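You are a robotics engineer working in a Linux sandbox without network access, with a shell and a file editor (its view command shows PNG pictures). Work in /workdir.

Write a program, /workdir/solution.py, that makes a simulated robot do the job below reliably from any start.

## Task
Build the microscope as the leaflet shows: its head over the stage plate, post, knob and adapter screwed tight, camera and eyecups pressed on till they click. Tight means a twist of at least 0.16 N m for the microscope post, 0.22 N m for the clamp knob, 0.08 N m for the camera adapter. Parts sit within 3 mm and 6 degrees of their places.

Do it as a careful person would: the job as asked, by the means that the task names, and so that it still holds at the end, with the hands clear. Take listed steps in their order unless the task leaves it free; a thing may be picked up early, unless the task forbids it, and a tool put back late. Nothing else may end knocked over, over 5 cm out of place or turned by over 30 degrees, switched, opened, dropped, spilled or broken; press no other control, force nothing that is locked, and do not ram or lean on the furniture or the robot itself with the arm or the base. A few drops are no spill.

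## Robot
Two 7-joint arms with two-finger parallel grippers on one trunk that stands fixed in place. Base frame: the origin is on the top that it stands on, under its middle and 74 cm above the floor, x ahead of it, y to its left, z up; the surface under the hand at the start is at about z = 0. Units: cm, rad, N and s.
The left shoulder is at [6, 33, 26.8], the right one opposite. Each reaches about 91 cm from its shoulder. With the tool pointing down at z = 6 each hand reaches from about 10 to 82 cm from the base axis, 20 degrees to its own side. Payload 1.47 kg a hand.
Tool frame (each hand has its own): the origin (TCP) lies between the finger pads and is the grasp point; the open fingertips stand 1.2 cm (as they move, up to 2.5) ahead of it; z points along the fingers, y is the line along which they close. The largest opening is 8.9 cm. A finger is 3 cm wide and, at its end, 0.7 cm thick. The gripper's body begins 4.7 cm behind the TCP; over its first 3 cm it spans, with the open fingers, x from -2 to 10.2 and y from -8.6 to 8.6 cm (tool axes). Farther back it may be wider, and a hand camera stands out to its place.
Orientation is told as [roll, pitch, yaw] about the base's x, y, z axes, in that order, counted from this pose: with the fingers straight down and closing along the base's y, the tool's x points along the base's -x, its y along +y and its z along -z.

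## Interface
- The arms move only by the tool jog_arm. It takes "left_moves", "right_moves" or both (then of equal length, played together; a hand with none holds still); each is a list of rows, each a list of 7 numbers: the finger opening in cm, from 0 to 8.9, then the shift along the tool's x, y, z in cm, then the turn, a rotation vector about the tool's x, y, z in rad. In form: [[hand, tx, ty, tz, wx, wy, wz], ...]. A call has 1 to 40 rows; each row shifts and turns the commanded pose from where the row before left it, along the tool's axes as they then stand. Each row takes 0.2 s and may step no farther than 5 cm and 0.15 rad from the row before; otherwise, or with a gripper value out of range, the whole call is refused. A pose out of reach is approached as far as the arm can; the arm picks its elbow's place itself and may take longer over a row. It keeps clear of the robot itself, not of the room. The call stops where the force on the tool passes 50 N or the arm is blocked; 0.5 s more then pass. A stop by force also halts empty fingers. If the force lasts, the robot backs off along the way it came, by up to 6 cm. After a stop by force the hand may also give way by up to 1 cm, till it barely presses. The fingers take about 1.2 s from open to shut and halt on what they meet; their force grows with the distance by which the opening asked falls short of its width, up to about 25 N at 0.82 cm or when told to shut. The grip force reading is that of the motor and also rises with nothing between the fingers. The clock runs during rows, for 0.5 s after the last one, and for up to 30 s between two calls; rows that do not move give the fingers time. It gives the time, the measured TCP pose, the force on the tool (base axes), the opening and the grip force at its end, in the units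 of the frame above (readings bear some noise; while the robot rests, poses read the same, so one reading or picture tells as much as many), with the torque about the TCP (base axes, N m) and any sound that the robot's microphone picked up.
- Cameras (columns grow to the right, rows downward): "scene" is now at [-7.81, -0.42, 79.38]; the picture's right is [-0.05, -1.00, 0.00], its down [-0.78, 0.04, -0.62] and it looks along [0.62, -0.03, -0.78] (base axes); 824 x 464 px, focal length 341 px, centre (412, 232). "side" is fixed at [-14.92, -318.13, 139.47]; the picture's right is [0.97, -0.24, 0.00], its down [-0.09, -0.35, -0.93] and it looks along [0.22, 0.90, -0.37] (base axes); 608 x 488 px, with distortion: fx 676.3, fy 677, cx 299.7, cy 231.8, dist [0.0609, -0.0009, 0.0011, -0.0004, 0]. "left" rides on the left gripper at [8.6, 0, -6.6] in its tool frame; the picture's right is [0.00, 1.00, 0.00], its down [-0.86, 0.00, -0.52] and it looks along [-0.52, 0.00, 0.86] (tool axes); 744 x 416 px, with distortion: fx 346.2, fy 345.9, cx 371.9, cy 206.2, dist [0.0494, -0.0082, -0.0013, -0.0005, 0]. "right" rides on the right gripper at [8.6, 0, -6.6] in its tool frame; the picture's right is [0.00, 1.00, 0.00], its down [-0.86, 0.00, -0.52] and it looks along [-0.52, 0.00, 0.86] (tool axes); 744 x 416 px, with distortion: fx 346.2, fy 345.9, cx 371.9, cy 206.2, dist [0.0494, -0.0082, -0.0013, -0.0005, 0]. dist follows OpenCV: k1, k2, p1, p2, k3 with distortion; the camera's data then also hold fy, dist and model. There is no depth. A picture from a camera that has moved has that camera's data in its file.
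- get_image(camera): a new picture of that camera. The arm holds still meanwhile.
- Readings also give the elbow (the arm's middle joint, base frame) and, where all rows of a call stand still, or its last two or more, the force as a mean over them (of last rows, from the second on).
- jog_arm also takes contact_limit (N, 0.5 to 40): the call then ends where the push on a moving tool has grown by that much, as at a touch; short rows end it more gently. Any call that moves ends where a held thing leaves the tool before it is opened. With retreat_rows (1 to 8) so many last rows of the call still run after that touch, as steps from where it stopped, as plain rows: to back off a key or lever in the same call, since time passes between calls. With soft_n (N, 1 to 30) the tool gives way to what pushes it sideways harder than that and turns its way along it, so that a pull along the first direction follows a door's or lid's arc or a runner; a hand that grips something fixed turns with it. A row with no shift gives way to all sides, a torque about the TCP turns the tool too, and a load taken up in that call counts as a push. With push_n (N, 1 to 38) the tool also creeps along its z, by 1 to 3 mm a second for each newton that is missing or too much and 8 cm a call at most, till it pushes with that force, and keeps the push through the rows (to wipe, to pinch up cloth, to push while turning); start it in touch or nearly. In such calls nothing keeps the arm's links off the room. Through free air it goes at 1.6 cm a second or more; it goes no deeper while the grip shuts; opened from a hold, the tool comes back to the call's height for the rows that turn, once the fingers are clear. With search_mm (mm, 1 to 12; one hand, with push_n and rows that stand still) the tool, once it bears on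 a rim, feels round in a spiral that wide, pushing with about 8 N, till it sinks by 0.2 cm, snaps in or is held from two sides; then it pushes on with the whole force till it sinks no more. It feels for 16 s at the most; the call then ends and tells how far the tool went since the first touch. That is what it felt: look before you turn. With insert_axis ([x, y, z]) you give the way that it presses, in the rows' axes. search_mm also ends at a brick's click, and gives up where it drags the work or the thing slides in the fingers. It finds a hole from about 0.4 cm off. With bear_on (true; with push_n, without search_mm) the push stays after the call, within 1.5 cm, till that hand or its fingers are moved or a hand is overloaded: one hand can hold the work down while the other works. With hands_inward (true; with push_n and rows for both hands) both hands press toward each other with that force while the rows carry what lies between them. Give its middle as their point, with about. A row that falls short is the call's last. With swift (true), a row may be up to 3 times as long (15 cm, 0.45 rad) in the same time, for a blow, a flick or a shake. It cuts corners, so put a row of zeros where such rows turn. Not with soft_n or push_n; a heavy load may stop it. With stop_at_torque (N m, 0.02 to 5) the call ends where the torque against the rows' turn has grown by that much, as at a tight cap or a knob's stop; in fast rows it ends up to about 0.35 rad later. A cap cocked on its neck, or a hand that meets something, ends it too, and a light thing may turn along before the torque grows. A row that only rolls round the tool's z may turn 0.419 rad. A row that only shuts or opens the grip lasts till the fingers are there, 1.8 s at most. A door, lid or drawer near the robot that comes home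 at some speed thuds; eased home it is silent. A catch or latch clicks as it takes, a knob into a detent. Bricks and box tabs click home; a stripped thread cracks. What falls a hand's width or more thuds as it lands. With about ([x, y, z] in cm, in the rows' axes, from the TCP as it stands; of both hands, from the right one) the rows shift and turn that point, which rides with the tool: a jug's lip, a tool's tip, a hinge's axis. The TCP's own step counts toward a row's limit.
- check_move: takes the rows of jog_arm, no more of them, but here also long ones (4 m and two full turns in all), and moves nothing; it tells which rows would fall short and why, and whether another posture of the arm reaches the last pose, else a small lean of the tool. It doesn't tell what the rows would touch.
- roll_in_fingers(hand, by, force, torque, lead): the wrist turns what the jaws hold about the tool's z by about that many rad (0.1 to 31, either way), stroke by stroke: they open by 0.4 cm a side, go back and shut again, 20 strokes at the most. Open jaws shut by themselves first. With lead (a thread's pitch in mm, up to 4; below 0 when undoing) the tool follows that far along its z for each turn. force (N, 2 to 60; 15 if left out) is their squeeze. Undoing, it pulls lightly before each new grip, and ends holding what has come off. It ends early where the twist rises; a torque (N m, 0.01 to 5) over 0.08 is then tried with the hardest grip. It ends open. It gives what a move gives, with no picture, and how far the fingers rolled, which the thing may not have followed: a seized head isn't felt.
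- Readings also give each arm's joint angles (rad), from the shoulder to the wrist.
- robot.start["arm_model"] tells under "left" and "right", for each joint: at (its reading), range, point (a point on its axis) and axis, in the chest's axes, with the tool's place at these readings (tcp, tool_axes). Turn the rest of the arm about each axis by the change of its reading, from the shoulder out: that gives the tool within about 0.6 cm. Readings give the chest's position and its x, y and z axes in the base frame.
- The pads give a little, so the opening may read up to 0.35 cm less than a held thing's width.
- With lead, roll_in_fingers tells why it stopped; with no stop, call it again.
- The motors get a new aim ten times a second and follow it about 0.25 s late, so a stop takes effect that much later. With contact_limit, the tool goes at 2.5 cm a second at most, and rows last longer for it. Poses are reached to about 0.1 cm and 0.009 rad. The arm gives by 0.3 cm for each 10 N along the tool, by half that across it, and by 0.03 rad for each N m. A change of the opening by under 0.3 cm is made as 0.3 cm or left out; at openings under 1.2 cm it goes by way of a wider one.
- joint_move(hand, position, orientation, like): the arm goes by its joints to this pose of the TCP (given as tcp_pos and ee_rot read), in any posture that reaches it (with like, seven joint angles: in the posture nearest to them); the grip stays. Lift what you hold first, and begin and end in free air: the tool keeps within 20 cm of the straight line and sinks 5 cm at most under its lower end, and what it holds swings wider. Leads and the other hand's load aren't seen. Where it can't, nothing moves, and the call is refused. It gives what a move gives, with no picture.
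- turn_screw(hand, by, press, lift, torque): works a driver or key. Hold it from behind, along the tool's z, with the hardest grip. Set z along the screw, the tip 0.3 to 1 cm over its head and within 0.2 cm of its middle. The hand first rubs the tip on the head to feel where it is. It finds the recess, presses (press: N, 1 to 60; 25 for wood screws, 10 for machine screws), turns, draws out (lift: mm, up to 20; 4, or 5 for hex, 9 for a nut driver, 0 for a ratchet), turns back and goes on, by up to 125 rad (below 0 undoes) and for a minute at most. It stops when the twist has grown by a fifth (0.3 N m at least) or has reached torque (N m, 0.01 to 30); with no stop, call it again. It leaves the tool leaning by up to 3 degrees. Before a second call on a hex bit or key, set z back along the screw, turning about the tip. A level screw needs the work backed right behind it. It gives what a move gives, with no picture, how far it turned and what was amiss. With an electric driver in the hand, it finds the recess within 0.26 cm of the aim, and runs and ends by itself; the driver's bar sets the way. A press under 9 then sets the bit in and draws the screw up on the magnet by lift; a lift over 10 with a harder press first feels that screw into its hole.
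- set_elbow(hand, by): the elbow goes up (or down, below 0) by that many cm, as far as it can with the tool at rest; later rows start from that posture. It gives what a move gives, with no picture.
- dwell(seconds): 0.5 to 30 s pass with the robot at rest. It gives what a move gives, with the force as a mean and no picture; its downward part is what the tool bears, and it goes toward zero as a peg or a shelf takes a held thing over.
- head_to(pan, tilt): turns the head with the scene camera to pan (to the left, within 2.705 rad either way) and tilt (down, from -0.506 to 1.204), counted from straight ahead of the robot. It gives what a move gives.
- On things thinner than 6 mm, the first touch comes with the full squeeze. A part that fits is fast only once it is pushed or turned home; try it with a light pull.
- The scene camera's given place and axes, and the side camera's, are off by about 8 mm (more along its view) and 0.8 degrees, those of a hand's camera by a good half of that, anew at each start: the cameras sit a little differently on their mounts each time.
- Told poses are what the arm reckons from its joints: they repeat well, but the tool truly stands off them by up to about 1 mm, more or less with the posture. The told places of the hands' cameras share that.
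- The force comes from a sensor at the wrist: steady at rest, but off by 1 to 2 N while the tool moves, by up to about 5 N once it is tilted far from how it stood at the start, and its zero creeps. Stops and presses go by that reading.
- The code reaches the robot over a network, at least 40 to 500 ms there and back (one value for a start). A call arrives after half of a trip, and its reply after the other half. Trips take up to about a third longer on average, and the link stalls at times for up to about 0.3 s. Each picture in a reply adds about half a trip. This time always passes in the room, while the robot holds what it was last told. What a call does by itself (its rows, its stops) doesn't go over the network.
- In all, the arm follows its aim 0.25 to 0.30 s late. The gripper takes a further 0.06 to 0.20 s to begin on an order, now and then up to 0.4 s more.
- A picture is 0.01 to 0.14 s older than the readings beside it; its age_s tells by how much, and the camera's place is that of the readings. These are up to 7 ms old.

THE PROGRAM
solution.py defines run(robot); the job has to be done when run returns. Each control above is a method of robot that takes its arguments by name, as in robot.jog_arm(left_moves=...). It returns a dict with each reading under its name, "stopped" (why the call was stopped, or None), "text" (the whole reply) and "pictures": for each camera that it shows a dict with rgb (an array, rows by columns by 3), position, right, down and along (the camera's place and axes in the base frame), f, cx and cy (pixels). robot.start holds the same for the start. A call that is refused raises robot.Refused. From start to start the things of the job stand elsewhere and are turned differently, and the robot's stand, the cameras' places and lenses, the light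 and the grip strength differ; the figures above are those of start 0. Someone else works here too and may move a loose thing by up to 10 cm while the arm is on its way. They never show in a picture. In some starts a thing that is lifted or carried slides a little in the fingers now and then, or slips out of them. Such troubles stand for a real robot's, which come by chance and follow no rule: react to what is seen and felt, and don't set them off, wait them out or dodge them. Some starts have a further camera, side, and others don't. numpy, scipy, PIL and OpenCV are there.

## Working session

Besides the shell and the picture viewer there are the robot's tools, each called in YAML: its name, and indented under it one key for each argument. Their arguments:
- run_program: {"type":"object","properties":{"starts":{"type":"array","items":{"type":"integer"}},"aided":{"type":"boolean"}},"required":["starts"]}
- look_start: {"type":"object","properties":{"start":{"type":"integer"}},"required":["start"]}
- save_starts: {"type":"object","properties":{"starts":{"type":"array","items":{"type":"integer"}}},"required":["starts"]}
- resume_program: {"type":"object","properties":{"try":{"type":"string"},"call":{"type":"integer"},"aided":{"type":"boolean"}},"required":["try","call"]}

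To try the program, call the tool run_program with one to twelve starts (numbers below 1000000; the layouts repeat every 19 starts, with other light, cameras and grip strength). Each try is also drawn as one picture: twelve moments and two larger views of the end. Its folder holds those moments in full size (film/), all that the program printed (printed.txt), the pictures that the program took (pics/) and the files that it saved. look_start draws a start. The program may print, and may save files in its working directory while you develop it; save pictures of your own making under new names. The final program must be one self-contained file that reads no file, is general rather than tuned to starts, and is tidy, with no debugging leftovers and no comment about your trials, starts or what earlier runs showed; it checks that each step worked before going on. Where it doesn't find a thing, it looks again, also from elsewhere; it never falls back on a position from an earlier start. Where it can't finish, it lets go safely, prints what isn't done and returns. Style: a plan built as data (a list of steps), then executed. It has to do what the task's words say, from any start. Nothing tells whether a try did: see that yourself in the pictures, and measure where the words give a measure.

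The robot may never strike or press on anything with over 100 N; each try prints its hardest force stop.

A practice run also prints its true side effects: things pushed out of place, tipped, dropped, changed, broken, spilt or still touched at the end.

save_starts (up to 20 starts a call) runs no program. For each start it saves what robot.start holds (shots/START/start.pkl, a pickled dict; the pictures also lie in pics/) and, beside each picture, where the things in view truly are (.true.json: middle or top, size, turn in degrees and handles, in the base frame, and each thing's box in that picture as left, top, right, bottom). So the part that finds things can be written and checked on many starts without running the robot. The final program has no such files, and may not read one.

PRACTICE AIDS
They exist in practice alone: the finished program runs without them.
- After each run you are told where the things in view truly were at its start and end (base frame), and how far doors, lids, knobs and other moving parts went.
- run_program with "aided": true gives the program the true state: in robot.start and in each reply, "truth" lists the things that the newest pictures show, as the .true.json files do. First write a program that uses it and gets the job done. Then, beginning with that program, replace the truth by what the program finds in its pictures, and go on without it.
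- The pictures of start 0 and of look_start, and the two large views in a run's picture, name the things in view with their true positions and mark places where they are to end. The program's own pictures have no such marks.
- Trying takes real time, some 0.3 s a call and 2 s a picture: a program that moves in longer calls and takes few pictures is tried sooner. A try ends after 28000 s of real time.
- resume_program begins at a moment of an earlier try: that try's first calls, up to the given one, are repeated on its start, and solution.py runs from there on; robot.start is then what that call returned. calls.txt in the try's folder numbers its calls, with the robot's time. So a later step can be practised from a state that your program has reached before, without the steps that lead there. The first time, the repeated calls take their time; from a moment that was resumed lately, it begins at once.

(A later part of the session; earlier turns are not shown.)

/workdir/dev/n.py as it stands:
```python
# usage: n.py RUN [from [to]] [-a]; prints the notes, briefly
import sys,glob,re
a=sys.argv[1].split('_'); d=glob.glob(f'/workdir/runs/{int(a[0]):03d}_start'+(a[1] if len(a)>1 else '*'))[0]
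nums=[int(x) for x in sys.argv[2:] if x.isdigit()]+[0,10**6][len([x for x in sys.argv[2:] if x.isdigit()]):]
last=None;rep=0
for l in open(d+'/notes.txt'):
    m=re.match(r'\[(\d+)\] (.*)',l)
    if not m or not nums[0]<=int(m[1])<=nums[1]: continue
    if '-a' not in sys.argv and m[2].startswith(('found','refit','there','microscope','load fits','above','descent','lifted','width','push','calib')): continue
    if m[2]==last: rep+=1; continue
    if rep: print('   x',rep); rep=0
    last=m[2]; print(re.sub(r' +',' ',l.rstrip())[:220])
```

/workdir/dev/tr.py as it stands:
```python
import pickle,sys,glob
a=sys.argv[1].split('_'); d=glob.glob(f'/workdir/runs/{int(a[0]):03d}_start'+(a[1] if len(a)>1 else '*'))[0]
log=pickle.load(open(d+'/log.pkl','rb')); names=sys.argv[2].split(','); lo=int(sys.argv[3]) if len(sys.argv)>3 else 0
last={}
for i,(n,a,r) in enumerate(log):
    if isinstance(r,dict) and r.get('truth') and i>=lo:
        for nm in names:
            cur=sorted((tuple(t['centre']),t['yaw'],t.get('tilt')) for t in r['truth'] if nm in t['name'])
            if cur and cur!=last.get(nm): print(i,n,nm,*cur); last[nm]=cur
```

```bash
cd /workdir && python3 dev/n.py 34_118 | cut -c1-200 | tail -90; python3 dev/tr.py 34_118 'spot lamp' 2>&1 | tail -20
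```

```text
[34] leg stage plate 2.61 left 0 0.00 [52.02 2.04 2.3 ] True
[39] leg stage plate 2.37 left 0 0.00 [52.02 2.04 2.3 ] True
[48] load stage plate [0.04 0.01 0.05] [ 0.01 -0.03 0. ] sight 0.13 0.66
[51] load stage plate [0.01 0.01 0.01] [ 0.01 -0. 0. ] sight 0.14 0.71
[52] == stage plate hover t 102.40
[53] load stage plate [-0. -0.01 -0.01] [0. 0. 0.] sight 0.11 0.56
[53] sight [-0.01 0.01 0.01] 0.64
   x 1
[56] press [-0.03 -0. 0.14] [-3.4 1. 6.9] 5.72
[62] seated stage plate [-0.06 0. -0.07] [ 0.21 -0.21 -0. ] 0.61
[62] == left lamp t 115.00
[62] leg lamp 9.40 left 33 2.00 [62.56 43.24 0.61] False
[66] leg lamp 9.24 left 33 2.00 [62.56 43.24 0.61] False
[75] load lamp [-0.03 -0. -0.04] [-0. 0.02 0.01] sight 0.03 0.60
[78] load lamp [0. 0.01 0. ] [ 0. -0. -0.] sight 0.03 0.57
[81] put down [0.03 0.03 0.24] [-0.6 -0.1 2.3]
[83] leg lamp 3.52 left 3 0.45 [52.08 8.49 2.32] True
[87] leg lamp 2.98 left 3 0.45 [52.08 8.49 2.32] True
[96] load lamp [ 0.06 -0.02 0.07] [-0. -0.01 0. ] sight 0.05 0.51
[100] load lamp [ 0.01 -0.02 0.01] [-0. -0.01 0. ] sight 0.05 0.53
[101] == left lamp hover t 196.20
[102] load lamp [0.01 0. 0.01] [-0. -0.01 -0. ] sight 0.01 0.49
[102] sight [-0.14 -0.08 0.01] 0.66
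[102] sight [-0.13 -0.08 0.01] 0.68
[105] press [-0.01 0.06 1.11] [0.2 0.4 0.3] 1.20
[106] press [-0. 0.08 0.82] [-0.3 0.4 0.4] 1.20
[107] press [0.01 0.07 0.57] [-0.4 0.1 0.3] 1.20
[108] press [-0. 0.08 0.22] [-0.4 0.1 0.5] 1.20
[114] seated left lamp [-0.04 0.03 0.06] [0.65 3.46 0.56] 0.58
[114] == right lamp t 211.90
[114] leg lamp 9.20 right 25 1.50 [ 42.98 -34.34 0.61] False
[120] leg lamp 9.16 right 25 1.50 [ 42.98 -34.34 0.61] False
[130] load lamp [ 0.02 -0. 0.03] [ 0. -0.01 0. ] sight -0.05 0.57
[133] load lamp [0.01 0. 0.01] [0. 0.03 0. ] sight 0.05 0.66
[136] put down [0.02 0.01 0.07] [-0.6 0. 2.7]
[138] leg lamp 3.16 left 7 0.00 [51.93 -4.33 2.3 ] True
[144] leg lamp 3.08 left 7 0.00 [51.93 -4.33 2.3 ] True
[152] TROUBLE joint_move was refused: it found no way there; nothing moved None ['', '']
[152] leg lamp 3.18 left 6 0.00 [51.93 -4.33 2.3 ] True
[152] TROUBLE the right hand finds no way aside None ['', '']
[152] leg lamp 3.18 left 6 0.00 [51.93 -4.33 2.3 ] True
[152] TROUBLE the right hand finds no way aside None ['', '']
[152] leg lamp 3.18 left 6 0.00 [51.93 -4.33 2.3 ] True
[152] TROUBLE the right hand finds no way aside None ['', '']
[152] leg lamp 3.18 left 6 0.00 [51.93 -4.33 2.3 ] True
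[152] TROUBLE the right hand finds no way aside None ['', '']
[152] leg lamp 3.18 left 6 0.00 [51.93 -4.33 2.3 ] True
[152] TROUBLE the right hand finds no way aside None ['', '']
[152] leg lamp 3.18 left 6 0.00 [51.93 -4.33 2.3 ] True
[152] TROUBLE the right hand finds no way aside None ['', '']
[152] leg lamp 3.18 left 6 0.00 [51.93 -4.33 2.3 ] True
[152] TROUBLE the right hand finds no way aside None ['', '']
[152] leg lamp 3.18 left 6 0.00 [51.93 -4.33 2.3 ] True
[152] TROUBLE the right hand finds no way aside None ['', '']
[152] leg lamp 3.18 left 6 0.00 [51.93 -4.33 2.3 ] True
[152] TROUBLE the right hand finds no way aside None ['', '']
[152] leg lamp 3.18 left 6 0.00 [51.93 -4.33 2.3 ] True
[152] TROUBLE the right hand finds no way aside None ['', '']
[152] leg lamp 3.18 left 6 0.00 [51.93 -4.33 2.3 ] True
[152] TROUBLE the right hand finds no way aside None ['', '']
[152] leg lamp 3.18 left 6 0.00 [51.93 -4.33 2.3 ] True
[152] TROUBLE the right hand finds no way aside None ['', '']
[152] leg lamp 3.18 left 6 0.00 [51.93 -4.33 2.3 ] True
[152] TROUBLE the right hand finds no way aside None ['', '']
[152] leg lamp 3.18 left 6 0.00 [51.93 -4.33 2.3 ] True
[152] TROUBLE the right hand finds no way aside None ['', '']
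[152] leg lamp 3.18 left 6 0.00 [51.93 -4.33 2.3 ] True
[152] TROUBLE the right hand finds no way aside None ['', '']
[152] leg lamp 3.18 left 6 0.00 [51.93 -4.33 2.3 ] True
[152] TROUBLE the right hand finds no way aside None ['', '']
[152] leg lamp 3.18 left 6 0.00 [51.93 -4.33 2.3 ] True
[152] TROUBLE the right hand finds no way aside None ['', '']
[152] leg lamp 3.18 left 6 0.00 [51.93 -4.33 2.3 ] True
[152] TROUBLE the right hand finds no way aside None ['', '']
[152] leg lamp 3.18 left 6 0.00 [51.93 -4.33 2.3 ] True
[152] TROUBLE the right hand finds no way aside None ['', '']
[152] leg lamp 3.18 left 6 0.00 [51.93 -4.33 2.3 ] True
[152] TROUBLE the right hand finds no way aside None ['', '']
[152] leg lamp 3.18 left 6 0.00 [51.93 -4.33 2.3 ] True
[152] TROUBLE the right hand finds no way aside None ['', '']
[152] leg lamp 3.18 left 6 0.00 [51.93 -4.33 2.3 ] True
[152] TROUBLE the right hand finds no way aside None ['', '']
[152] leg lamp 3.18 left 6 0.00 [51.93 -4.33 2.3 ] True
[152] TROUBLE the right hand finds no way aside None ['', '']
[152] leg lamp 3.18 left 6 0.00 [51.93 -4.33 2.3 ] True
[152] TROUBLE the right hand finds no way aside None ['', '']
[152] leg lamp 3.18 left 6 0.00 [51.93 -4.33 2.3 ] True
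[152] TROUBLE the right hand finds no way aside None ['', '']
[152] leg lamp 3.18 left 6 0.00 [51.93 -4.33 2.3 ] True
[152] TROUBLE the right hand finds no way aside None ['', '']
95 jog_arm spot lamp ((56.4, -23.5, 1.5), -53.0, 88) ((63.7, 39.3, 5.8), -2.0, 87)
97 joint_move spot lamp ((56.4, -23.5, 1.5), -53.0, 88) ((63.8, 39.3, 13.9), -2.0, 87)
98 joint_move spot lamp ((56.4, -23.5, 1.5), -53.0, 88) ((57.6, 25.0, 9.2), -37.0, 52)
99 joint_move spot lamp ((52.0, 7.2, 11.5), -90.0, 0) ((56.4, -23.5, 1.5), -53.0, 88)
101 jog_arm spot lamp ((52.1, 7.1, 9.0), -90.0, 1) ((56.4, -23.5, 1.5), -53.0, 88)
102 get_image spot lamp ((52.1, 7.1, 8.9), -90.0, 1) ((56.4, -23.5, 1.5), -53.0, 88)
103 jog_arm spot lamp ((51.9, 7.0, 7.8), -90.0, 1) ((56.4, -23.5, 1.5), -53.0, 88)
104 jog_arm spot lamp ((52.0, 7.1, 7.3), -90.0, 1) ((56.4, -23.5, 1.5), -53.0, 88)
105 jog_arm spot lamp ((52.0, 7.1, 7.2), -90.0, 1) ((56.4, -23.5, 1.5), -53.0, 88)
106 jog_arm spot lamp ((52.0, 7.1, 6.9), -90.0, 1) ((56.4, -23.5, 1.5), -53.0, 88)
107 jog_arm spot lamp ((52.0, 7.1, 6.6), -90.0, 1) ((56.4, -23.5, 1.5), -53.0, 88)
108 jog_arm spot lamp ((52.0, 7.1, 6.3), -90.0, 1) ((56.4, -23.5, 1.5), -53.0, 88)
109 jog_arm spot lamp ((52.1, 6.9, 6.1), -90.0, 3) ((56.4, -23.5, 1.5), -53.0, 88)
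128 jog_arm spot lamp ((52.1, 6.9, 6.1), -90.0, 3) ((56.4, -23.5, 1.5), -54.0, 88)
129 jog_arm spot lamp ((52.1, 6.9, 6.1), -90.0, 3) ((56.4, -23.5, 6.5), -54.0, 88)
131 joint_move spot lamp ((50.8, -28.3, 36.0), -85.0, 110) ((52.1, 6.9, 6.1), -90.0, 3)
132 joint_move spot lamp ((39.1, -35.5, 5.5), -92.0, 90) ((52.1, 6.9, 6.1), -90.0, 3)
134 jog_arm spot lamp ((39.1, -35.5, 1.3), -92.0, 89) ((52.1, 6.9, 6.1), -90.0, 3)
135 jog_arm spot lamp ((39.1, -35.6, 0.8), -92.0, 88) ((52.1, 6.9, 6.1), -90.0, 3)
137 jog_arm spot lamp ((39.1, -35.5, 0.8), -92.0, 88) ((52.1, 6.9, 6.1), -90.0, 3)
```

```bash
cd /workdir && wc -l src/*; cat src/d_arms.py
```

```text
   210 src/a_geometry.py
    90 src/b_parts.py
   292 src/c_vision.py
   276 src/d_arms.py
   193 src/e_bench.py
   262 src/f_survey.py
   348 src/g_grips.py
    59 src/h_plan.py
   308 src/i_lookout.py
   423 src/j_job.py
  2461 total

# ---------------------------------------------------------------- arms and hands

CAMERA_MOUNT = pose((8.6, 0, -6.6), np.array([[0, 1, 0], [-0.8556, 0, -0.5176], [-0.5176, 0, 0.8556]]).T)
WIDE_OPEN = 8.9
ARM_ROOM = 1.0


class Trouble(Exception):
    """A move or a check did not come out as it should."""


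class NoWay(Trouble):
    """A hand can't get where it should."""


class Lost(Trouble):
    """A part is nowhere to be seen, or lies where no hand can take it."""


def fingertip(opening):
    """How far the fingertips stand ahead of the TCP; they swing on links 5.5 cm long."""
    return math.sqrt(5.5 ** 2 - (opening / 2 - 0.893) ** 2) - 3.0


def finger_solids(opening):
    """What the fingers hide from their own camera, in the tool's frame."""
    tip, half = fingertip(opening), opening / 2
    return [block('black', (-1.55, 1.55), sorted((s * (half - 0.03), s * (half + thick))), (tip - back, tip - front))
            for s in (-1, 1) for thick, front, back in ((0.75, -0.05, 1.3), (1.35, 1.2, 3.6), (3.0, 3.6, 7.0))]


def gripper_balls(opening):
    """Rows of x, y, z and radius that fill the gripper, in the tool's frame."""
    tip, half = fingertip(opening), opening / 2
    balls = [(9.1, 0, -7.9, 2.0), (6.6, 0, -10.1, 0.8), (5, 0, -11.2, 0.8), (0, 0, -6.7, 2.1), (0, 0, -17, 4.0)]
    for s in (-1, 1):
        balls += [(x, s * (half + 0.33), tip - back, 0.33)
                  for x in np.linspace(-1.2, 1.2, 5) for back in (0.3, 0.9, 1.5, 2.2, 2.9, 3.5)]
        balls += [(x, s * (half + 0.7), tip - back, 0.6) for x in (-0.8, 0, 0.8) for back in (1.8, 2.7, 3.6)]
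        balls += [(x, s * (half + 1.1), tip - back, 0.9) for x in (-0.7, 0.7) for back in (4.4, 5.8)]
        balls += [(0, s * (half + out), tip - back, 1.0) for out, back in ((2.1, 5.4), (3.1, 6.3), (4.2, 7.1))]
        balls += [(x, s * y, -5.4, 0.85) for x in (-1.2, 1.2) for y in (0.7, 2.3, 4.0)]
        balls += [(0, s * 3, -6.8, 2.2), (0, s * 2.2, -10, 3.1), (0, s * 1.5, -13.5, 3.8), (0, s * 4.2, -16.8, 1.3),
                  (-4.3, s * 0.9, -9.7, 2.3)]
    return np.array(balls)


@cache
def model_balls(kind):
    """Small balls on a model's rims and along its solids."""
    balls = []
    for s in MODELS[kind]:
        radius = min(0.4, s.half.min())
        if radius > 0.05:
            ring = s.outline(radius)[::3 if s.corner else 1]
            for z in np.linspace(-1, 1, 2 + int(s.half[2])) * (s.half[2] - radius):
                balls.append(np.c_[apply(s.T, np.c_[ring, np.full(len(ring), z)]), np.full(len(ring), radius)])
    return np.vstack(balls)


def carried(balls, poses):
    """The balls' middles for each of the poses."""
    return balls[:, :3] @ poses[:, :3, :3].transpose(0, 2, 1) + poses[:, None, :3, 3]


def clearance(solids, points, radii, enough=3.0):
    """For each row of balls, the smallest gap to any solid, or `enough` if that is less."""
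    gaps = np.full(len(points), enough)
    low, high = (points - radii[:, None]).min(1), (points + radii[:, None]).max(1)
    for solid in solids:
        middle, reach = solid.T[:3, 3], np.abs(solid.T[:3, :3]) @ solid.half
        rows = np.maximum(low - middle - reach, middle - reach - high).max(1) < np.maximum(gaps, 0)
        if rows.any():
            gaps[rows] = np.minimum(gaps[rows], (solid.distance(points[rows]) - radii).min(1))
    return gaps


class Arm:
    """The kinematics and the bulk of one arm."""

    def __init__(self, start, side):
        model = start['arm_model'][side]
        chest = pose(start['chest position'], np.array(start['chest axes']).T)
        self.at, self.limits = np.array(model['at']), np.array(model['range'])
        self.points, self.axes = apply(chest, model['point']), unit(np.array(model['axis']) @ chest[:3, :3].T)
        self.rest = chest @ pose(model['tcp'], np.array(model['tool_axes']).T)
        self.cross = np.array([np.cross(axis, np.eye(3)).T for axis in self.axes])
        P, A, down = self.points, self.axes, self.rest[:3, 2]
        upper, fore = unit(P[2] - P[1]), A[4] * np.sign(A[4] @ (P[4] - P[3]))
        shoulder_in, elbow_in, wrist_in = A[[1, 3, 5]] * (1 if side == 'right' else -1)
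        housing = [P[1] + 7.6 * shoulder_in + s * 1.9 * np.cross(A[1], upper) for s in (-1, 1)]
        # Each stretch of the arm: its link, its two ends and its radius.
        stretches = [(0, P[1] - 22 * Z, P[1], 6.3), (1, P[1] + 3 * shoulder_in, P[1], 5.8),
                     *((1, edge - 2 * upper, edge + 12 * upper, 4.0) for edge in housing),
                     (1, P[1] + 4 * shoulder_in + 12 * upper, P[1] + 12.5 * upper, 5.5),
                     (2, P[1] + 15 * upper, P[1] + 22 * upper, 5.3),
                     (2, P[3] + 2.5 * elbow_in, P[3] - 6 * elbow_in, 5.5),
                     (3, P[4] - 33 * fore - 5 * elbow_in, P[4] - 26 * fore, 5.5),
                     (3, P[4] - 26 * fore, P[4] - 14 * fore, 4.8),
                     (4, P[4] - 13 * fore, P[4] - 6 * fore - 5.5 * wrist_in, 4.4),
                     (4, P[4] - 6 * wrist_in, P[4] + wrist_in, 4.4), (5, P[4], P[6] - 9.7 * down, 4.5),
                     (5, P[6] - 11 * down, P[6] - 4 * down, 4.3)]
        balls = [(link, *middle, radius) for link, a, b, radius in stretches
                 for middle in np.linspace(a, b, 1 + math.ceil(1.3 * np.linalg.norm(b - a) / radius))]
        self.links, self.balls = np.array(balls)[:, 0].astype(int), np.array(balls)[:, 1:]

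    def frames(self, joints):
        """How each link has moved from its pose at the start, for each row of joint angles."""
        turn = (np.atleast_2d(joints) - self.at)[..., None, None]
        own = np.tile(np.eye(4), (len(turn), 7, 1, 1))
        own[..., :3, :3] += np.sin(turn) * self.cross + (1 - np.cos(turn)) * (self.cross @ self.cross)
        own[..., :3, 3] = self.points - np.einsum('nkij,kj->nki', own[..., :3, :3], self.points)
        for k in range(1, 7):
            own[:, k] = own[:, k - 1] @ own[:, k]
        return own

    def tools(self, joints):
        return self.frames(joints)[:, 6] @ self.rest

    def bulk(self, joints):
        frames = self.frames(joints)[:, self.links]
        return np.einsum('nmij,mj->nmi', frames[..., :3, :3], self.balls[:, :3]) + frames[..., :3, 3]

    def solve(self, tools, seeds=None):
        """Joint angles with the elbow up for each tool pose, and whether they reach it."""
        if seeds is None:
            wrist = tools[:, :3, 3] - 22 * tools[:, :3, 2] - self.points[1]
            joints = np.tile([0, 0.3, 0, 1.6, 0, 1.2, 0], (len(tools), 1))
            joints[:, 0] = np.arctan2(wrist[:, 1], wrist[:, 0]) * np.sign(self.axes[0, 2])
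            now = self.tools(joints)[:, :3, :3]
            twist = now.transpose(0, 2, 1) @ tools[:, :3, :3]
            roll = np.arctan2(twist[:, 1, 0] - twist[:, 0, 1], twist[:, 0, 0] + twist[:, 1, 1])
            joints[:, 6] = roll * np.sign(self.axes[6] @ self.rest[:3, 2])
        else:
            joints = np.array(np.broadcast_to(seeds, (len(tools), 7)))
        error, busy = np.zeros(len(tools)), np.arange(len(tools))
        for _ in range(30):
            frames = self.frames(joints[busy])
            now = frames[:, 6] @ self.rest
            axes = np.einsum('nkij,kj->nki', frames[..., :3, :3], self.axes)
            points = np.einsum('nkij,kj->nki', frames[..., :3, :3], self.points) + frames[..., :3, 3]
            jacobian = np.concatenate([np.cross(axes, now[:, None, :3, 3] - points) / 20, axes], 2)
            jacobian[:, 2] = 0
            miss = np.c_[(tools[busy, :3, 3] - now[:, :3, 3]) / 20,
                         spin_vector(tools[busy, :3, :3] @ now[:, :3, :3].transpose(0, 2, 1))]
            normal = jacobian.transpose(0, 2, 1) @ jacobian + 1e-3 * np.eye(6)
            step = (jacobian @ np.linalg.solve(normal, miss[..., None]))[..., 0]
            joints[busy] += step / np.maximum(1, np.abs(step).max(1, keepdims=True) / 0.5)
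            joints[busy, 3] = np.clip(joints[busy, 3], 0.55, 2.9)
            error[busy] = np.linalg.norm(miss, axis=1)
            busy = busy[error[busy] > 2e-4]
            if not len(busy):
                break
        if seeds is None:
            joints[:, [4, 6]] = wrapped(joints[:, [4, 6]])
        within = ((joints > self.limits[:, 0] + 0.08) & (joints < self.limits[:, 1] - 0.08)).all(1)
        return joints, within & (error < 2e-3)


class Hand:
    """One arm's gripper and camera.

    `readings` is shared by both hands and holds the robot's latest reply; `bias` shifts what this arm reckons so that
    it agrees with the other arm.
    """

    def __init__(self, robot, side, readings):
        self.robot, self.side, self.readings = robot, side, readings
        self.arm = Arm(robot.start, side)
        self.outward = 1 if side == 'left' else -1
        self.mount, self.white = np.eye(4), np.full(3, 180.0)
        self.bias, self.correction = np.zeros(3), np.eye(4)
        self.opening, self.loose_opening = WIDE_OPEN, WIDE_OPEN
        self.load, self.grip, self.load_width, self.least_width = None, None, 0.0, 0.0
        self.sounds = ''

    def reading(self, name):
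        return np.array(self.readings[f'{self.side}_{name}'], float)

    @property
    def joints(self):
        return self.reading('joint angles')

    @property
    def width(self):
        return float(np.clip(self.reading('grip_width'), 0, WIDE_OPEN))

    @property
    def heard_click(self):
        return 'snap' in self.sounds or 'click' in self.sounds

    @property
    def told(self):
        return pose(self.reading('tcp_pos'), Rotation.from_euler('xyz', self.reading('ee_rot')).as_matrix() @ TOOL_DOWN)

    @property
    def T(self):
        """The tool's pose in the frame that this hand's camera measures in."""
        return self.correction @ self.told

    def call(self, control, **arguments):
        try:
            reply = getattr(self.robot, control)(**arguments)
        except self.robot.Refused as refusal:
            raise NoWay(f'{control} was refused: {refusal}') from refusal
        self.readings.update(reply)
        self.sounds += str(reply.get('heard', ''))
        return reply

    def check_load(self):
        if self.load and self.width < self.least_width:
            raise Trouble(f'the {self.load.kind} has slipped')

    def look(self):
        picture = self.call('get_image', camera=self.side)['pictures'][self.side]
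        view = View(picture, self.mount, self.white, self.bias)
        view.tool = view.told @ inverse(CAMERA_MOUNT)
        view.screens = [s.moved(view.tool) for s in finger_solids(self.width)]
        self.correction = view.tool @ inverse(self.told)
        return view

    def rows(self, way, stride=2.5, here=None):
        """The rows of jog_arm that take the tool straight through the poses of `way`."""
        rows, here = [], self.T if here is None else here
        for goal in way:
            distance, angle = gap(here, goal)
            count = max(1, math.ceil(max(distance / stride, angle / min(0.12, 0.1 * stride))))
            stops = [between(here, goal, k / count) for k in range(count + 1)]
            for a, b in zip(stops, stops[1:]):
                step = inverse(a) @ b
                rows.append([self.opening, *map(float, step[:3, 3]), *map(float, spin_vector(step[:3, :3]))])
            here = goal
        return rows

    def jog(self, rows, **options):
        """Plays rows; returns why they were stopped, or None."""
        for first in range(0, len(rows), 40):
            stopped = self.call('jog_arm', **{f'{self.side}_moves': rows[first:first + 40]}, **options)['stopped']
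            self.check_load()
            if stopped:
                return stopped
        return None

    def move(self, *way, stride=2.5, **options):
        return self.jog(self.rows(way, stride), **options)

    def still(self, count=1):
        return [[self.opening, 0, 0, 0, 0, 0, 0]] * count

    def press(self, direction, force, rows=3, **options):
        """Creeps along a direction of the base frame until the tool pushes with the force."""
        return self.jog(self.still(rows), push_n=force, insert_axis=(self.T[:3, :3].T @ direction).tolist(), **options)

    def set_opening(self, opening):
        if abs(opening - self.opening) > 0.05:
            self.opening = float(opening)
            self.jog(self.still())

    def swing_to(self, joints, splits=3):
        """Goes by the joints to a posture; a swing that is refused is made in two halves."""
        tool = self.arm.tools(joints)[0]
        angles = Rotation.from_matrix(tool[:3, :3] @ TOOL_DOWN).as_euler('xyz')
        self.correction = pose(self.bias)
        try:
            stopped = self.call('joint_move', hand=self.side, position=tool[:3, 3].tolist(),
                                orientation=angles.tolist(), like=[float(q) for q in joints])['stopped']
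        except NoWay:
            if not splits:
                raise
            for posture in ((self.joints + joints) / 2, joints):
                self.swing_to(posture, splits - 1)
            return
        self.check_load()
        if stopped:
            raise Trouble(stopped)
```

```bash
cd /workdir && cat src/e_bench.py src/h_plan.py
```

```text
# ---------------------------------------------------------------- the bench and ways across it

WALL_FROM_MAT = 58.0
TRAVEL_ROOM, LEAST_ROOM = 2.0, 1.05
SWIVEL = np.array([0.6, 0, -0.6, 0, 0, 0, 0])
DETOURS = tuple(product((2, 12), (-14, 14), (3, 14)))


class Bench:
    """What is known to stand on the bench and around it, and where the hands can go."""

    def __init__(self, hands):
        self.hands, self.things, self.room, self.unseen = hands, [], [], []
        self.built = {}

    def set_room(self, mat):
        """The bench top, the head camera's mast, and the wall with its switch box to the left of the mat."""
        self.room = [block('white', (-30, 120), (-120, 120), (-20, 0)), block('black', (-25, 1), (-5, 5), (0, 90)),
                     block('white', (-110, 100), (WALL_FROM_MAT, 90), (0, 120), T=mat),
                     block('white', (-27, 25), (WALL_FROM_MAT - 5, 90), (36, 70), T=mat)]

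    def all(self, kind):
        return [thing for thing in self.things if thing.kind == kind]

    def one(self, kind):
        return self.all(kind)[0]

    def loose(self, kind=None):
        parts = [thing for thing in self.things if thing.kind in GRIPS and not thing.built]
        return [part for part in parts if kind in (None, part.kind)]

    def seat_of(self, step):
        return self.built[step.host].T @ step.seat

    def riders(self, name):
        """A built part and all that sits on it."""
        return [self.built[name], *(thing for step in PLAN if isinstance(step, Step) and step.host == name
                                    and step.name in self.built for thing in self.riders(step.name))]

    def other(self, hand):
        return self.hands[self.hands[0] is hand]

    def solids(self, but=()):
        loads = [hand.load for hand in self.hands]
        return [s for thing in self.things if thing not in but and thing not in loads for s in thing.solids()]

    def ground(self, xy):
        """The height of what a small thing would rest on at xy: the bench, the mat or the base."""
        points, height = np.concatenate([xy, np.zeros_like(xy[..., :1])], -1), 0.0
        for kind, half, top in (('mat', MAT_HALF, MAT_TOP), ('base', (11, 8.5), MAT_TOP + BASE_TOP)):
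            for thing in self.all(kind):
                height = np.where((np.abs(apply(inverse(thing.T), points)[..., :2]) < half).all(-1), top, height)
        return height

    def gripper_room(self, tools, opening, but=(), extra=()):
        balls = gripper_balls(opening)
        solids = [*self.solids(but), *extra, *self.room, *self.unseen]
        return clearance(solids, carried(balls, tools), balls[:, 3])

    def load_room(self, kind, poses, but=()):
        balls = model_balls(kind)
        return clearance([*self.solids(but), *self.room, *self.unseen], carried(balls, poses), balls[:, 3])

    def arm_room(self, hand, joints):
        """How clear the links are of the room, of their own pedestal and of things, beyond a margin."""
        arm = hand.arm
        moving, bulk = arm.links > 0, arm.bulk(joints)
        room = clearance([*self.solids(), *self.room, *self.unseen], bulk[:, moving], arm.balls[moving, 3], 6.0)
        pedestal = rod('white', arm.points[1] * (1, 1, 0), arm.points[1] + 4 * Z, 9.0)
        balls = gripper_balls(WIDE_OPEN)
        own = clearance([pedestal], carried(balls, arm.tools(joints)), balls[:, 3], 6.0)
        return np.minimum(room, own) - ARM_ROOM

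    def mutual_room(self, hand, joints):
        """How clear this arm is of the other one, beyond a margin."""
        other, balls = self.other(hand), gripper_balls(WIDE_OPEN)
        balls = np.vstack([balls[balls[:, 3] >= 1], [(0, y, 0, 2.5) for y in (-4, 0, 4)]])
        mine, theirs = (np.concatenate([h.arm.bulk(q), carried(balls, h.arm.tools(q))], 1)
                        for h, q in ((hand, joints), (other, other.joints)))
        radii = np.r_[hand.arm.balls[:, 3], balls[:, 3]]
        gaps = np.linalg.norm(mine[:, :, None] - theirs[0], axis=-1) - radii[:, None] - radii
        return gaps.min((1, 2)) - 3.0

    def travel_room(self, hand, joints):
        """How clear the arm, the gripper and its load are of everything, in each posture."""
        tools = hand.arm.tools(joints)
        room = np.minimum(self.gripper_room(tools, hand.width), self.mutual_room(hand, joints))
        room = np.minimum(room, self.arm_room(hand, joints) + 1.0)
        if hand.load:
            room = np.minimum(room, self.load_room(hand.load.kind, tools @ inverse(hand.grip)))
        return room

    def route(self, hand, goal, room, gain, detours=()):
        """Postures through which the joints can go straight to the posture `goal` with so much room.

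        Where an end is tight, the room must grow by `gain` for each cm away from it.
        """
        start, arm = hand.joints, hand.arm
        ends = np.array([start, goal])
        tools = arm.tools(ends)
        lifts = [(0, 0, 8), (0, 0, 16), (-6, 0, 14), (-10, 0, 24), (0, 0, 26), *detours]
        raised, reached = arm.solve(np.array([shifted(T, lift) for T in tools for lift in lifts]),
                                    np.repeat(ends, len(lifts), 0))
        high = [[share * start[0] + (1 - share) * goal[0], -0.1, 0, 1.7, 0, 1.5, roll]
                for share in (0, 0.5, 1) for roll in (start[6], goal[6])]
        nodes = np.vstack([ends, raised[reached], high])
        end_room = np.minimum(self.travel_room(hand, ends) - 0.3, room)
        cost = np.linalg.norm((nodes[:, None] - nodes) * (1.5, 1.5, 1, 1.2, 0.6, 0.6, 0.3), axis=-1) + 0.3
        passed = set()

        def passable(i, j):
            count = 3 + int(np.abs((nodes[j] - nodes[i]) * (2, 2, 1, 1.5, 1, 1, 0.5)).sum() / 0.06)
            postures = np.linspace(nodes[i], nodes[j], count)
            away = np.linalg.norm(arm.tools(postures)[:, None, :3, 3] - tools[:, :3, 3], axis=-1)
            wanted = np.minimum((end_room + gain * np.maximum(away - 1, 0)).min(1), room)
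            return (self.travel_room(hand, postures) >= wanted).all()

        while True:
            lengths, previous = shortest_path(np.where(np.isfinite(cost), cost, 0), indices=0, return_predecessors=True)
            if not np.isfinite(lengths[1]):
                return None
            path = [1]
            while path[0]:
                path.insert(0, previous[path[0]])
            for i, j in zip(path, path[1:]):
                if (i, j) not in passed and not passable(i, j):
                    cost[i, j] = cost[j, i] = np.inf
                    break
                passed.add((i, j))
            else:
                return nodes[path]

    def travel(self, hand, goal):
        """Takes a hand to the posture `goal`; False, with no move, where there is no way."""
        wishes = ((TRAVEL_ROOM, 0.25), (TRAVEL_ROOM, 0.03), (LEAST_ROOM, 0.03), (LEAST_ROOM, 0.03, DETOURS))
        routes = (self.route(hand, goal, *wish) for wish in wishes)
        route = next((route for route in routes if route is not None), None)
        if route is None:
            return False
        for a, b in zip(route, route[1:]):
            hops = math.ceil(np.abs((b - a) * (1, 1, 1, 1, 0.8, 0.8, 0.3)).max() / 0.9 - 0.02)
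            for posture in np.linspace(a, b, hops + 1)[1:]:
                hand.swing_to(posture)
        return True

    def postures(self, hand, tools, seeds=None):
        """Joint angles for each tool pose and how awkward they are; inf where the arm can't take the pose.

        Without seeds, the elbow leans inward where that gives a cramped arm more room.
        """
        q, reached = hand.arm.solve(tools, seeds)
        room = self.arm_room(hand, q)
        cost = (ramp(room, 3, 0) + 2 * ramp(q[:, 3], 1.1, 0.55) + 3 * ramp(np.abs(q[:, 5]), 0.6, 0.15)
                + 2 * ramp(np.abs(q[:, [4, 6]]), 2.3, 3.0).sum(1) + 0.3 * np.abs(q[:, 4]) + 0.1 * np.abs(q[:, 6]))
        cost = np.where(reached & (room > 0), cost, np.inf)
        cramped = np.flatnonzero(reached & (room < 1.0) & (q[:, 0] < 0.5))
        if seeds is None and len(cramped):
            leaning, other_cost = self.postures(hand, tools[cramped], q[cramped] + SWIVEL)
            better = other_cost < cost[cramped]
            q[cramped[better]], cost[cramped[better]] = leaning[better], other_cost[better]
        return q, cost

    def go_to_any(self, hand, tools, costs=0.0):
        """Takes a hand to the handiest of several tool poses; returns its index, or None if none can be reached."""
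        tools = np.asarray(tools)
        joints, cost = self.postures(hand, tools)
        room = self.travel_room(hand, joints)
        cost = cost + costs + 0.25 * np.abs(joints - hand.joints).sum(1) + 8 * ramp(room, TRAVEL_ROOM, LEAST_ROOM)
        cost[room < LEAST_ROOM] = np.inf
        for index in np.argsort(cost)[:6]:
            if np.isfinite(cost[index]) and self.travel(hand, joints[index]):
                return index
        return None

    def park(self, hand):
        """Takes a hand up and as far out to its own side as there is room."""
        side = min(42.0, self.one('mat').T[1, 3] + 38) if hand.outward > 0 else 50.0
        places = np.array([(33, side, 42), (38, side - 4, 46), (30, side - 9, 48), (30, 29, 48), (30, 24, 48)])
        tools = [pose(place * (1, hand.outward, 1), spin(Z * yaw) @ TOOL_DOWN)
                 for place in places for yaw in np.arange(8) * PI / 4]
        if self.go_to_any(hand, tools, np.repeat([0, 2, 4, 6, 8], 8)) is None:
            raise NoWay(f'the {hand.side} hand finds no way aside')

    def give_way_to(self, hand):
        self.park(self.other(hand))


def vantage(target, distance, heading, dip):
    """The tool pose from which the hand's camera looks at a target along a heading, dipped below the level."""
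    along = spin(Z * heading) @ spin(Y * dip) @ X
    right = spin(Z * heading) @ Y
    return pose(target - distance * along, np.c_[right, np.cross(along, right), along]) @ inverse(CAMERA_MOUNT)
# ---------------------------------------------------------------- the plan


@dataclass(frozen=True, eq=False)
class Step:
    """A part goes to the pose `seat` in the frame of its host, the last `depth` cm of the way along its own axis.

    It is set in, screwed tight or pressed till it clicks; a thread or a catch first stops it `catch` cm short.
    """
    name: str
    kind: str
    host: str
    seat: np.ndarray
    depth: float
    join: str = 'set'
    catch: float = 0.0
    pitch: float = 0.0
    torque: float = 0.0

    @property
    def lead(self):
        """How far over its seat the part is brought, so that it stays clear even if it has slid in the fingers."""
        return self.depth + 4.0


@dataclass(frozen=True, eq=False)
class Swing:
    """A built part is swung about its upright axis until its point `mark` is over the base's middle line.

    It is led by one of the `handles`; the screw of the step `clamp` is slackened meanwhile.
    """
    name: str
    part: str
    mark: tuple
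    handles: tuple
    clamp: Step = None


SIDES = (('left', 1), ('right', -1))
CLAMP = Step('clamp knob', 'knob', 'post', pose((0, 0, 17.0)), 1.05, 'screw', 0.75, 0.125, 0.22)
PLAN = [
    Step('stage plate', 'stage plate', 'base', pose((STAGE_X, 0, BASE_TOP)), 0.3),
    *(Step(f'{side} lamp', 'lamp', 'base', pose((STAGE_X, s * SOCKET_Y, BASE_TOP), spin(-s * Z * PI / 2)), 1.4)
      for side, s in SIDES),
    Step('post', 'post', 'base', pose((STUD_X, 0, BASE_TOP)), 1.15, 'screw', 0.45, 0.15, 0.16),
    Step('sleeve', 'sleeve', 'post', pose(), 18.05),
    Step('focus arm', 'focus arm', 'post', pose((0, 0, 11.0)), 7.05),
    CLAMP,
    Swing('focus arm over the stage', 'focus arm', (8.42, 0, 0), ('focus arm',), CLAMP),
    Step('head', 'head', 'focus arm', pose((8.42, 0, -2.2)), 4.0),
    Step('camera adapter', 'adapter', 'head', pose((0, 0, 8.8)), 0.8, 'screw', 0.25, 0.125, 0.08),
    Step('camera', 'camera', 'camera adapter', pose((0, 0, 3.0)), 0.78, 'click', 0.2),
    *(Step(f'{side} eyepiece', 'eyepiece', 'head', BRIDGE @ pose((0, s * TUBE_Y, TUBE_END - 1.8)), 1.8)
      for side, s in SIDES),
    Swing('head straight', 'head', (9.2, 0, 13.2), ('left eyepiece', 'right eyepiece')),
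    *(Step(f'{side} eyecup', 'eyecup', f'{side} eyepiece', pose((0, 0, 4.37)), 0.63, 'click', 0.22)
      for side, _ in SIDES),
    Swing('head straight at the end', 'head', (9.2, 0, 13.2), ('left eyecup', 'right eyecup')),
]
```

```bash
cd /workdir && cat src/i_lookout.py
```

```text
# ---------------------------------------------------------------- looking

SEEKING_ORDER = ('head', 'focus arm', 'sleeve', 'post', 'camera', 'knob', 'stage plate', 'eyepiece', 'eyepiece',
                 'adapter', 'lamp', 'lamp', 'eyecup', 'eyecup')
# How far a built part, with all on it, may have moved since it was seen: along and about its own axes.
PLAY = {'base': (0.3, 0.3, 0.08, 0.005, 0.005, 0.03), 'focus arm': (0.06, 0.06, 0.04, 0.012, 0.012, 0.04),
        'head': (0.08, 0.08, 0.04, 0.012, 0.012, 0.08)}
# How a held part may have moved between the fingers, in the tool's axes.
SMALL_SLIDES = [np.eye(4), *(pose(s * 0.7 * axis) for s in (-1, 1) for axis in (X, Z)),
                *(turned(s * 0.15 * Y) for s in (-1, 1))]
LARGE_SLIDES = [*(pose((0.7 * x, 0, 0.7 * z)) for x in range(-3, 4) for z in range(5)),
                *(turned(s * angle * Y) for s in (-1, 1) for angle in (0.3, 0.45, 0.6, 0.8))]
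# Each station of a sweep: x and y of its target on the mat, and the camera's distance, heading and dip.
FIRST_SWEEP = ((0, 24, 38, PI / 2, 1.3), (-12, 24, 36, PI, 1.2), (0, 26, 38, -PI / 2, 1.3), (10, 22, 34, 0, 1.15))
SECOND_SWEEP = ((-18, 8, 34, PI, 1.3), (-12, 32, 28, 2.4, 1.2), (8, 36, 28, 0.8, 1.2), (12, 10, 28, 0, 1.3))


class Lookout:
    """Takes the hand cameras to where they see well, and keeps the bench's poses up to date."""

    def __init__(self, bench):
        self.bench = bench

    def look_along(self, hand, target, distance, heading, dip):
        """A view from about the given direction, or None."""
        changes = [(turn, -rise) for turn in (0, 0.3, -0.3, 0.6, -0.6) for rise in (0, 0.1, 0.2)]
        tools = [vantage(target, distance, heading + turn, dip + sink) for turn, sink in changes]
        index = self.bench.go_to_any(hand, tools, np.abs(changes) @ (6, 10))
        return None if index is None else hand.look()

    def look_at(self, hand, thing, earlier=(), distance=18.0):
        """A view of a thing from a free side, unlike the sides that the `earlier` eyes see it from."""
        middle, others = thing.middle(), self.bench.solids([thing])
        points = apply(thing.T, hull_points(thing.kind)[::9])
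        distance += 0.5 * np.linalg.norm(np.ptp(points, axis=0))
        tools = [vantage(middle, distance + farther, heading, dip) for farther in (0, 7)
                 for heading in np.arange(12) * PI / 6 for dip in (0.6, 0.8, 1.0, 1.25)]
        costs = []
        for tool in tools:
            eye = (tool @ CAMERA_MOUNT)[:3, 3]
            hidden = first_hit(others, eye, unit(points - eye))[0] < np.linalg.norm(points - eye, axis=1) - 0.5
            alike_view = sum(ramp(angle_between(eye - middle, other - middle), 0.9, 0.2) for other in earlier)
            costs.append(8 * hidden.mean() + 4 * alike_view + 0.2 * np.linalg.norm(eye - middle))
        if self.bench.go_to_any(hand, tools, np.array(costs)) is None:
            raise NoWay(f'the {hand.side} hand finds no view of the {thing.kind}')
        return hand.look()

    def look_twice(self, hand, thing):
        first = self.look_at(hand, thing)
        return [first, self.look_at(hand, thing, [first.eye])]

    def look_around(self, hand, target, distance):
        """Views of a place from above, from three sides; a far place is viewed from as near as the arm gets."""
        self.bench.give_way_to(hand)
        out = (target - hand.arm.points[1]) * (1, 1, 0)
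        target = target - unit(out) * max(np.linalg.norm(out) - 60, 0)
        views = [self.look_along(hand, target, distance, heading * hand.outward, 1.3)
                 for heading in (-PI / 2, PI, PI / 2)]
        return [view for view in views if view]

    def sweep(self, hand, stations=FIRST_SWEEP):
        """Views of the hand's half of the bench."""
        side, mat = hand.outward, self.bench.one('mat').T
        views = [self.look_along(hand, apply(mat, (x, side * y + 2, 0)), distance, side * heading, dip)
                 for x, y, distance, heading, dip in stations]
        return [view for view in views if view]

    def sweep_all(self, first, stations):
        views = []
        for hand in (first, self.bench.other(first)):
            self.bench.give_way_to(hand)
            views += self.sweep(hand, stations)
        return views

    def assume_base(self, base, berth=6.0):
        """Lays the bench out around the base; the parts, and the easel give or take `berth`, are not yet seen."""
        bench = self.bench
        base = pose((*base[:2, 3], MAT_TOP), spin(Z * yaw_of(base)))
        mat = shifted(base, -Z * MAT_TOP)
        bench.set_room(pose(mat[:3, 3]))
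        bench.built['base'] = Thing('base', base, True)
        bench.things = [Thing('mat', mat), bench.built['base']]
        bench.unseen = [block('white', (-27, 24), (-42, 48), (0, 13), T=pose(mat[:3, 3])),
                        *(s.moved(pose((x, y, 0))) for x in (17.5, mat[0, 3] - 25) for y in (-berth, berth)
                          for s in MODELS['leaflet'])]

    def seek_base_from_above(self, picture):
        scene = View(picture)
        scene.set_white(white_of([scene]))
        self.assume_base(pose(seek_base([scene], (25, -45), (80, 45), 0.5)[1][:3, 3]))

    def park_both(self):
        """Takes the hands up and aside; for an arm that stands within the easel's berth, the berth is narrowed."""
        bench, base = self.bench, self.bench.one('base').T
        for hand in bench.hands:
            for berth in (6, 4, 2, 0):
                self.assume_base(base, berth)
                with suppress(NoWay):
                    bench.park(hand)
                    break
        self.assume_base(base)

    def calibrate_on_base(self, hand):
        """Views of the base on which the hand's camera has been calibrated, and the base's pose in them."""
        bench = self.bench
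        for distance in (28, 34, 25):
            base = bench.one('base').T
            views = self.look_around(hand, apply(base, 1.3 * Z), distance)
            base, strength = calibrate(hand, views, base) if len(views) > 1 else (base, 0.0)
            note('calibrated', hand.side, len(views), base[:2, 3], yaw_of(base), strength)
            if strength > 0.4:
                return views, base
            hand.mount = np.eye(4)
            bench.park(hand)
            self.seek_base_from_above(hand.call('get_image', camera='scene')['pictures']['scene'])
        raise Trouble('the base is not to be seen')

    def find_things(self, views):
        """The things that the views show, and whether all of them are seen well enough."""
        bench, mat = self.bench, self.bench.one('mat').T
        chart = Chart(views, mat[:2, 3] + (-30, -42), mat[:2, 3] + (25, 50), 0.25, bench.ground)
        found = [find_leaflet(views, mat)]
        known = [bench.one('base'), Thing('fixtures', mat), Thing('leaflet', found[0][1])]
        for kind in SEEKING_ORDER:
            found.append(find_part(bench, chart, kind, known))
            known.append(Thing(kind, found[-1][1]))
            note('found', kind, known[-1].T[:3, 3], found[-1][0])
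        return known[1:], min(strength for strength, _ in found) >= SEEN

    def survey(self, picture):
        """Finds the base, calibrates both hand cameras on it, and finds the leaflet and the parts."""
        bench, views, bases = self.bench, [], []
        self.seek_base_from_above(picture)
        self.park_both()
        for hand in bench.hands:
            base_views, base = self.calibrate_on_base(hand)
            bases.append(base)
            hand.bias = (bases[0] - base)[:3, 3]
            self.assume_base(bases[0])
            views += base_views + self.sweep(hand)
        things, sure = self.find_things(views)
        if not sure:
            things, _ = self.find_things(views + self.sweep_all(hand, SECOND_SWEEP))
        bench.things, bench.unseen = bench.things + things, []

    def refit(self, thing, views):
        """Corrects a part's pose by close views; returns how well it is seen."""
        others = self.bench.solids([thing])
        if thing.sunk:
            play = (0.08, 0.005, 0.005) if thing.built else (0.5, 0.1, 0.1)
            freedom = freedom_on_ground(thing.kind, thing.T, 0.3, *play)
            T, strength = fit(views, MODELS[thing.kind], thing.T, freedom, others, (8, 4, 2))
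        else:
            T, strength = max((fit_loose(views, thing.kind, start, others, shift=0.4)
                               for start in leanings(self.bench, thing.kind, thing.T)), key=lambda f: f[1])
        note('refit', thing.kind, (T - thing.T)[:3, 3], 'up', T[2, :3], strength)
        if strength >= SEEN:
            thing.T = T
        return strength

    def is_gone(self, thing, view):
        """Whether a view that should show a part shows that it is no longer in its place."""
        others = self.bench.solids([thing])
        if hidden_share(view, thing, others) > 0.6:
            return False
        shifts = thing.T[:3, :3].T @ swing(Z, thing.middle() - view.eye) * (0.3, 0.3, 0.03)
        T, strength = fit([view], MODELS[thing.kind], thing.T, np.vstack([shifts, np.zeros((3, 3))]), others)
        note('there', thing.kind, (T - thing.T)[:3, 3], strength)
        return strength < 0.15 or gap(T, thing.T)[0] > 0.45

    def seek_near(self, thing, views, reach, middle=None):
        """How well a part is seen at its likeliest place within `reach` of where it was, and its pose there."""
        bench, middle = self.bench, thing.middle()[:2] if middle is None else middle
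        known = [other for other in bench.things if other is not thing and other.kind != 'mat']
        chart = Chart(views, middle - reach, middle + reach, 0.25, bench.ground, bench.solids([thing]))
        strength, T = find_part(bench, chart, thing.kind, known, thing.upset)
        note('seek', thing.kind, None if T is None else T[:3, 2:].T, strength)
        return strength, T

    def find_again(self, thing, hand):
        """Looks for a part that has moved or fallen: first around where it was, then twice over the whole bench."""
        bench, target, was = self.bench, np.r_[thing.middle()[:2], 1.0], thing.T
        bench.unseen = [block('white', (-14, 14), (-14, 14), (0, 12), T=pose(target))]
        bench.unseen += thing.solids() if thing.sunk else []
        thing.T = pose(target * (1, 1, 0)) @ all_rests(thing.kind)[0]
        try:
            views = self.look_around(hand, target, 34)
            strength, T = self.seek_near(thing, views, 17) if views else (0.0, None)
            for stations, enough in ((FIRST_SWEEP, WELL_SEEN), (SECOND_SWEEP, SEEN)):
                if strength < enough:
                    views += self.sweep_all(hand, stations)
                    strength, T = self.seek_near(thing, views, 48, bench.one('mat').T[:2, 3])
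        finally:
            bench.unseen, thing.T = [], was if thing.sunk else thing.T
        if strength < SEEN:
            raise Lost(f'the {thing.kind} is not to be found')
        thing.T, thing.sunk = T, 0.0

    def examine(self, hand, thing):
        """Finds a loose part's exact pose from two close views, and returns them."""
        for _ in range(2):
            self.bench.give_way_to(hand)
            views = self.look_twice(hand, thing)
            strength = self.refit(thing, views)
            if strength < (PLAINLY_SEEN if thing.upset else WELL_SEEN) and not thing.sunk:
                other_strength, T = self.seek_near(thing, views, 13)
                if other_strength > max(strength + 0.05, SEEN):
                    thing.T = T
                    strength = self.refit(thing, views)
            if strength >= SEEN:
                thing.T = right_end_up(thing, views, self.bench.solids([thing]))
                return views
            self.find_again(thing, hand)
        raise Trouble(f'the {thing.kind} is not seen clearly')

    def refit_microscope(self, views, place):
        """Corrects the poses of all that is built, as they show around a place; returns how well they are seen."""
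        bench = self.bench
        names = [name for name in PLAY if name in bench.built]
        groups, play = [bench.riders(name) for name in names], np.array([PLAY[name] for name in names])
        groups = [[thing for thing in group if thing not in upper] for group, upper in zip(groups, [*groups[1:], []])]
        frames = [pose(place), *(group[0].T for group in groups[1:])]
        bodies = [([s.moved(inverse(frame)) for thing in group for s in thing.solids()], bench.solids(group))
                  for frame, group in zip(frames, groups)]

        def poses(values):
            chain, move = [], np.eye(4)
            for frame, change in zip(frames, values.reshape(-1, 6) * play):
                chain.append(move @ nudged(frame, change))
                move = chain[-1] @ inverse(frame)
            return chain

        values, strength = fit_linked(views, bodies, poses, play.size, (14, 8, 4, 2))
        note('microscope', values.reshape(-1, 6) * play * (1, 1, 1, 57.3, 57.3, 57.3), strength)
        if strength >= SEEN:
            found = poses(values)
            level = pose(found[0][:3, 3], spin(Z * yaw_of(found[0]))) @ inverse(found[0])
            for group, frame, T in zip(groups, frames, found):
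                for thing in group:
                    thing.T = level @ T @ inverse(frame) @ thing.T
        return strength

    def review(self, hand, thing):
        """Views of a part on the microscope, by which all that is built has been placed anew, even if it was moved."""
        bench, base = self.bench, self.bench.built['base'].T
        views = self.look_twice(hand, thing)
        if self.refit_microscope(views, thing.middle()) < WELL_SEEN:
            views += self.look_around(hand, base[:3, 3], 42)
            found = seek_base(views, base[:2, 3] - 25, base[:2, 3] + 25, 0.3)[1]
            for rider in bench.riders('base'):
                rider.T = found @ inverse(base) @ rider.T
            self.refit_microscope(views, found[:3, 3])
        return views

    def sight_seat(self, step, view, held):
        """The pose of a seat as a close view shows it: by the built solids around its mouth, then by its host."""
        bench, seat = self.bench, self.bench.seat_of(step)
        T = mouth = pose(apply(seat, step.depth * Z))
        for things, slack in ((list(bench.built.values()), 0.3), ([bench.built[step.host]], 0.1)):
            solids = [s.moved(inverse(mouth)) for thing in things for s in thing.solids()
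                      if s.distance(mouth[:3, 3]) < 10]
            others, freedom = [*bench.solids(things), *held.solids()], np.diag([slack, slack, 0.08, 0, 0, 0])[:, :3]
            found, strength = fit([view], solids, T, freedom, others, (8, 4, 2) if slack > 0.1 else (3, 2))
            if strength < WELL_SEEN and slack > 0.1:
                found, strength = max((fit([view], solids, shifted(T, 0.5 * np.array(by)), freedom, others, (8, 4, 2))
                                       for by in (0 * X, X, -X, Y, -Y)), key=lambda f: f[1])
            note('sight', (found - mouth)[:3, 3], strength)
            T = found if strength >= SEEN else T
        return T @ inverse(mouth) @ seat

    def refit_load(self, hand, view):
        """Corrects how the held part sits in the fingers, where it may have slid or tipped; False if it isn't seen.

        One view tells distance poorly, so a small change along the line of sight is not believed.
        """
        thing, grip = hand.load, hand.grip
        if hand.width < hand.load_width - 1.2:  # squashed out of shape
            return True
        at, axes = grip[:3, 3], grip[:3, :3].T
        shifts = [np.r_[axis * size, 0, 0, 0] for axis, size in zip(axes, (0.3, 0.05, 0.3))]
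        turns = [np.r_[np.cross(at, axis), axis] * size for axis, size in zip(axes, (0.01, 0.06, 0.01))]
        was, freedom = view.tool @ inverse(grip), np.transpose(shifts + turns)
        T, strength = fit([view], MODELS[thing.kind], was, freedom, (), (4, 3, 2))
        for slides in (SMALL_SLIDES, LARGE_SLIDES):
            fits = [fit([view], MODELS[thing.kind], view.tool @ slide @ inverse(grip), freedom, (), (12, 6, 3, 2))
                    for slide in slides]
            note('load fits', strength, np.sort([f[1] for f in fits])[::-1][:5])
            better = [f for f in fits if f[1] > max(strength + 0.1, 0.27)]
            T, strength = max([(T, strength), *better], key=lambda f: f[1])
            if strength >= WELL_SEEN:
                break
        moved, sight = apply(T, at) - apply(was, at), unit(apply(was, at) - view.eye)
        T = shifted(T, -sight * (moved @ sight) * ramp(np.linalg.norm(moved), 0.45, 0.25))
        note('load', thing.kind, (inverse(view.tool) @ T @ grip)[:3, 3], spin_vector((inverse(view.tool) @ T @ grip)[:3, :3]), 'sight', moved @ sight, strength)
        if strength >= SEEN:
            hand.grip = inverse(T) @ view.tool
        return strength >= SEEN or thing.kind in GIVE

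    def seat_error(self, step, thing, views):
        """Fits a part at its seat; returns how well it is seen there, and its shift and turn from the seat."""
        bench = self.bench
        seat, others = bench.seat_of(step), bench.solids([thing])
        freedom = freedom_on_ground(thing.kind, seat, 0.3, 0.3, 0.05, 0.1)
        T, strength = fit(views, MODELS[thing.kind], seat, freedom, others)
        error = inverse(seat) @ T
        note('seated', step.name, error[:3, 3], spin_vector(error[:3, :3]) * 57.3, strength)
        return strength, error[:3, 3], spin_vector(error[:3, :3])
```

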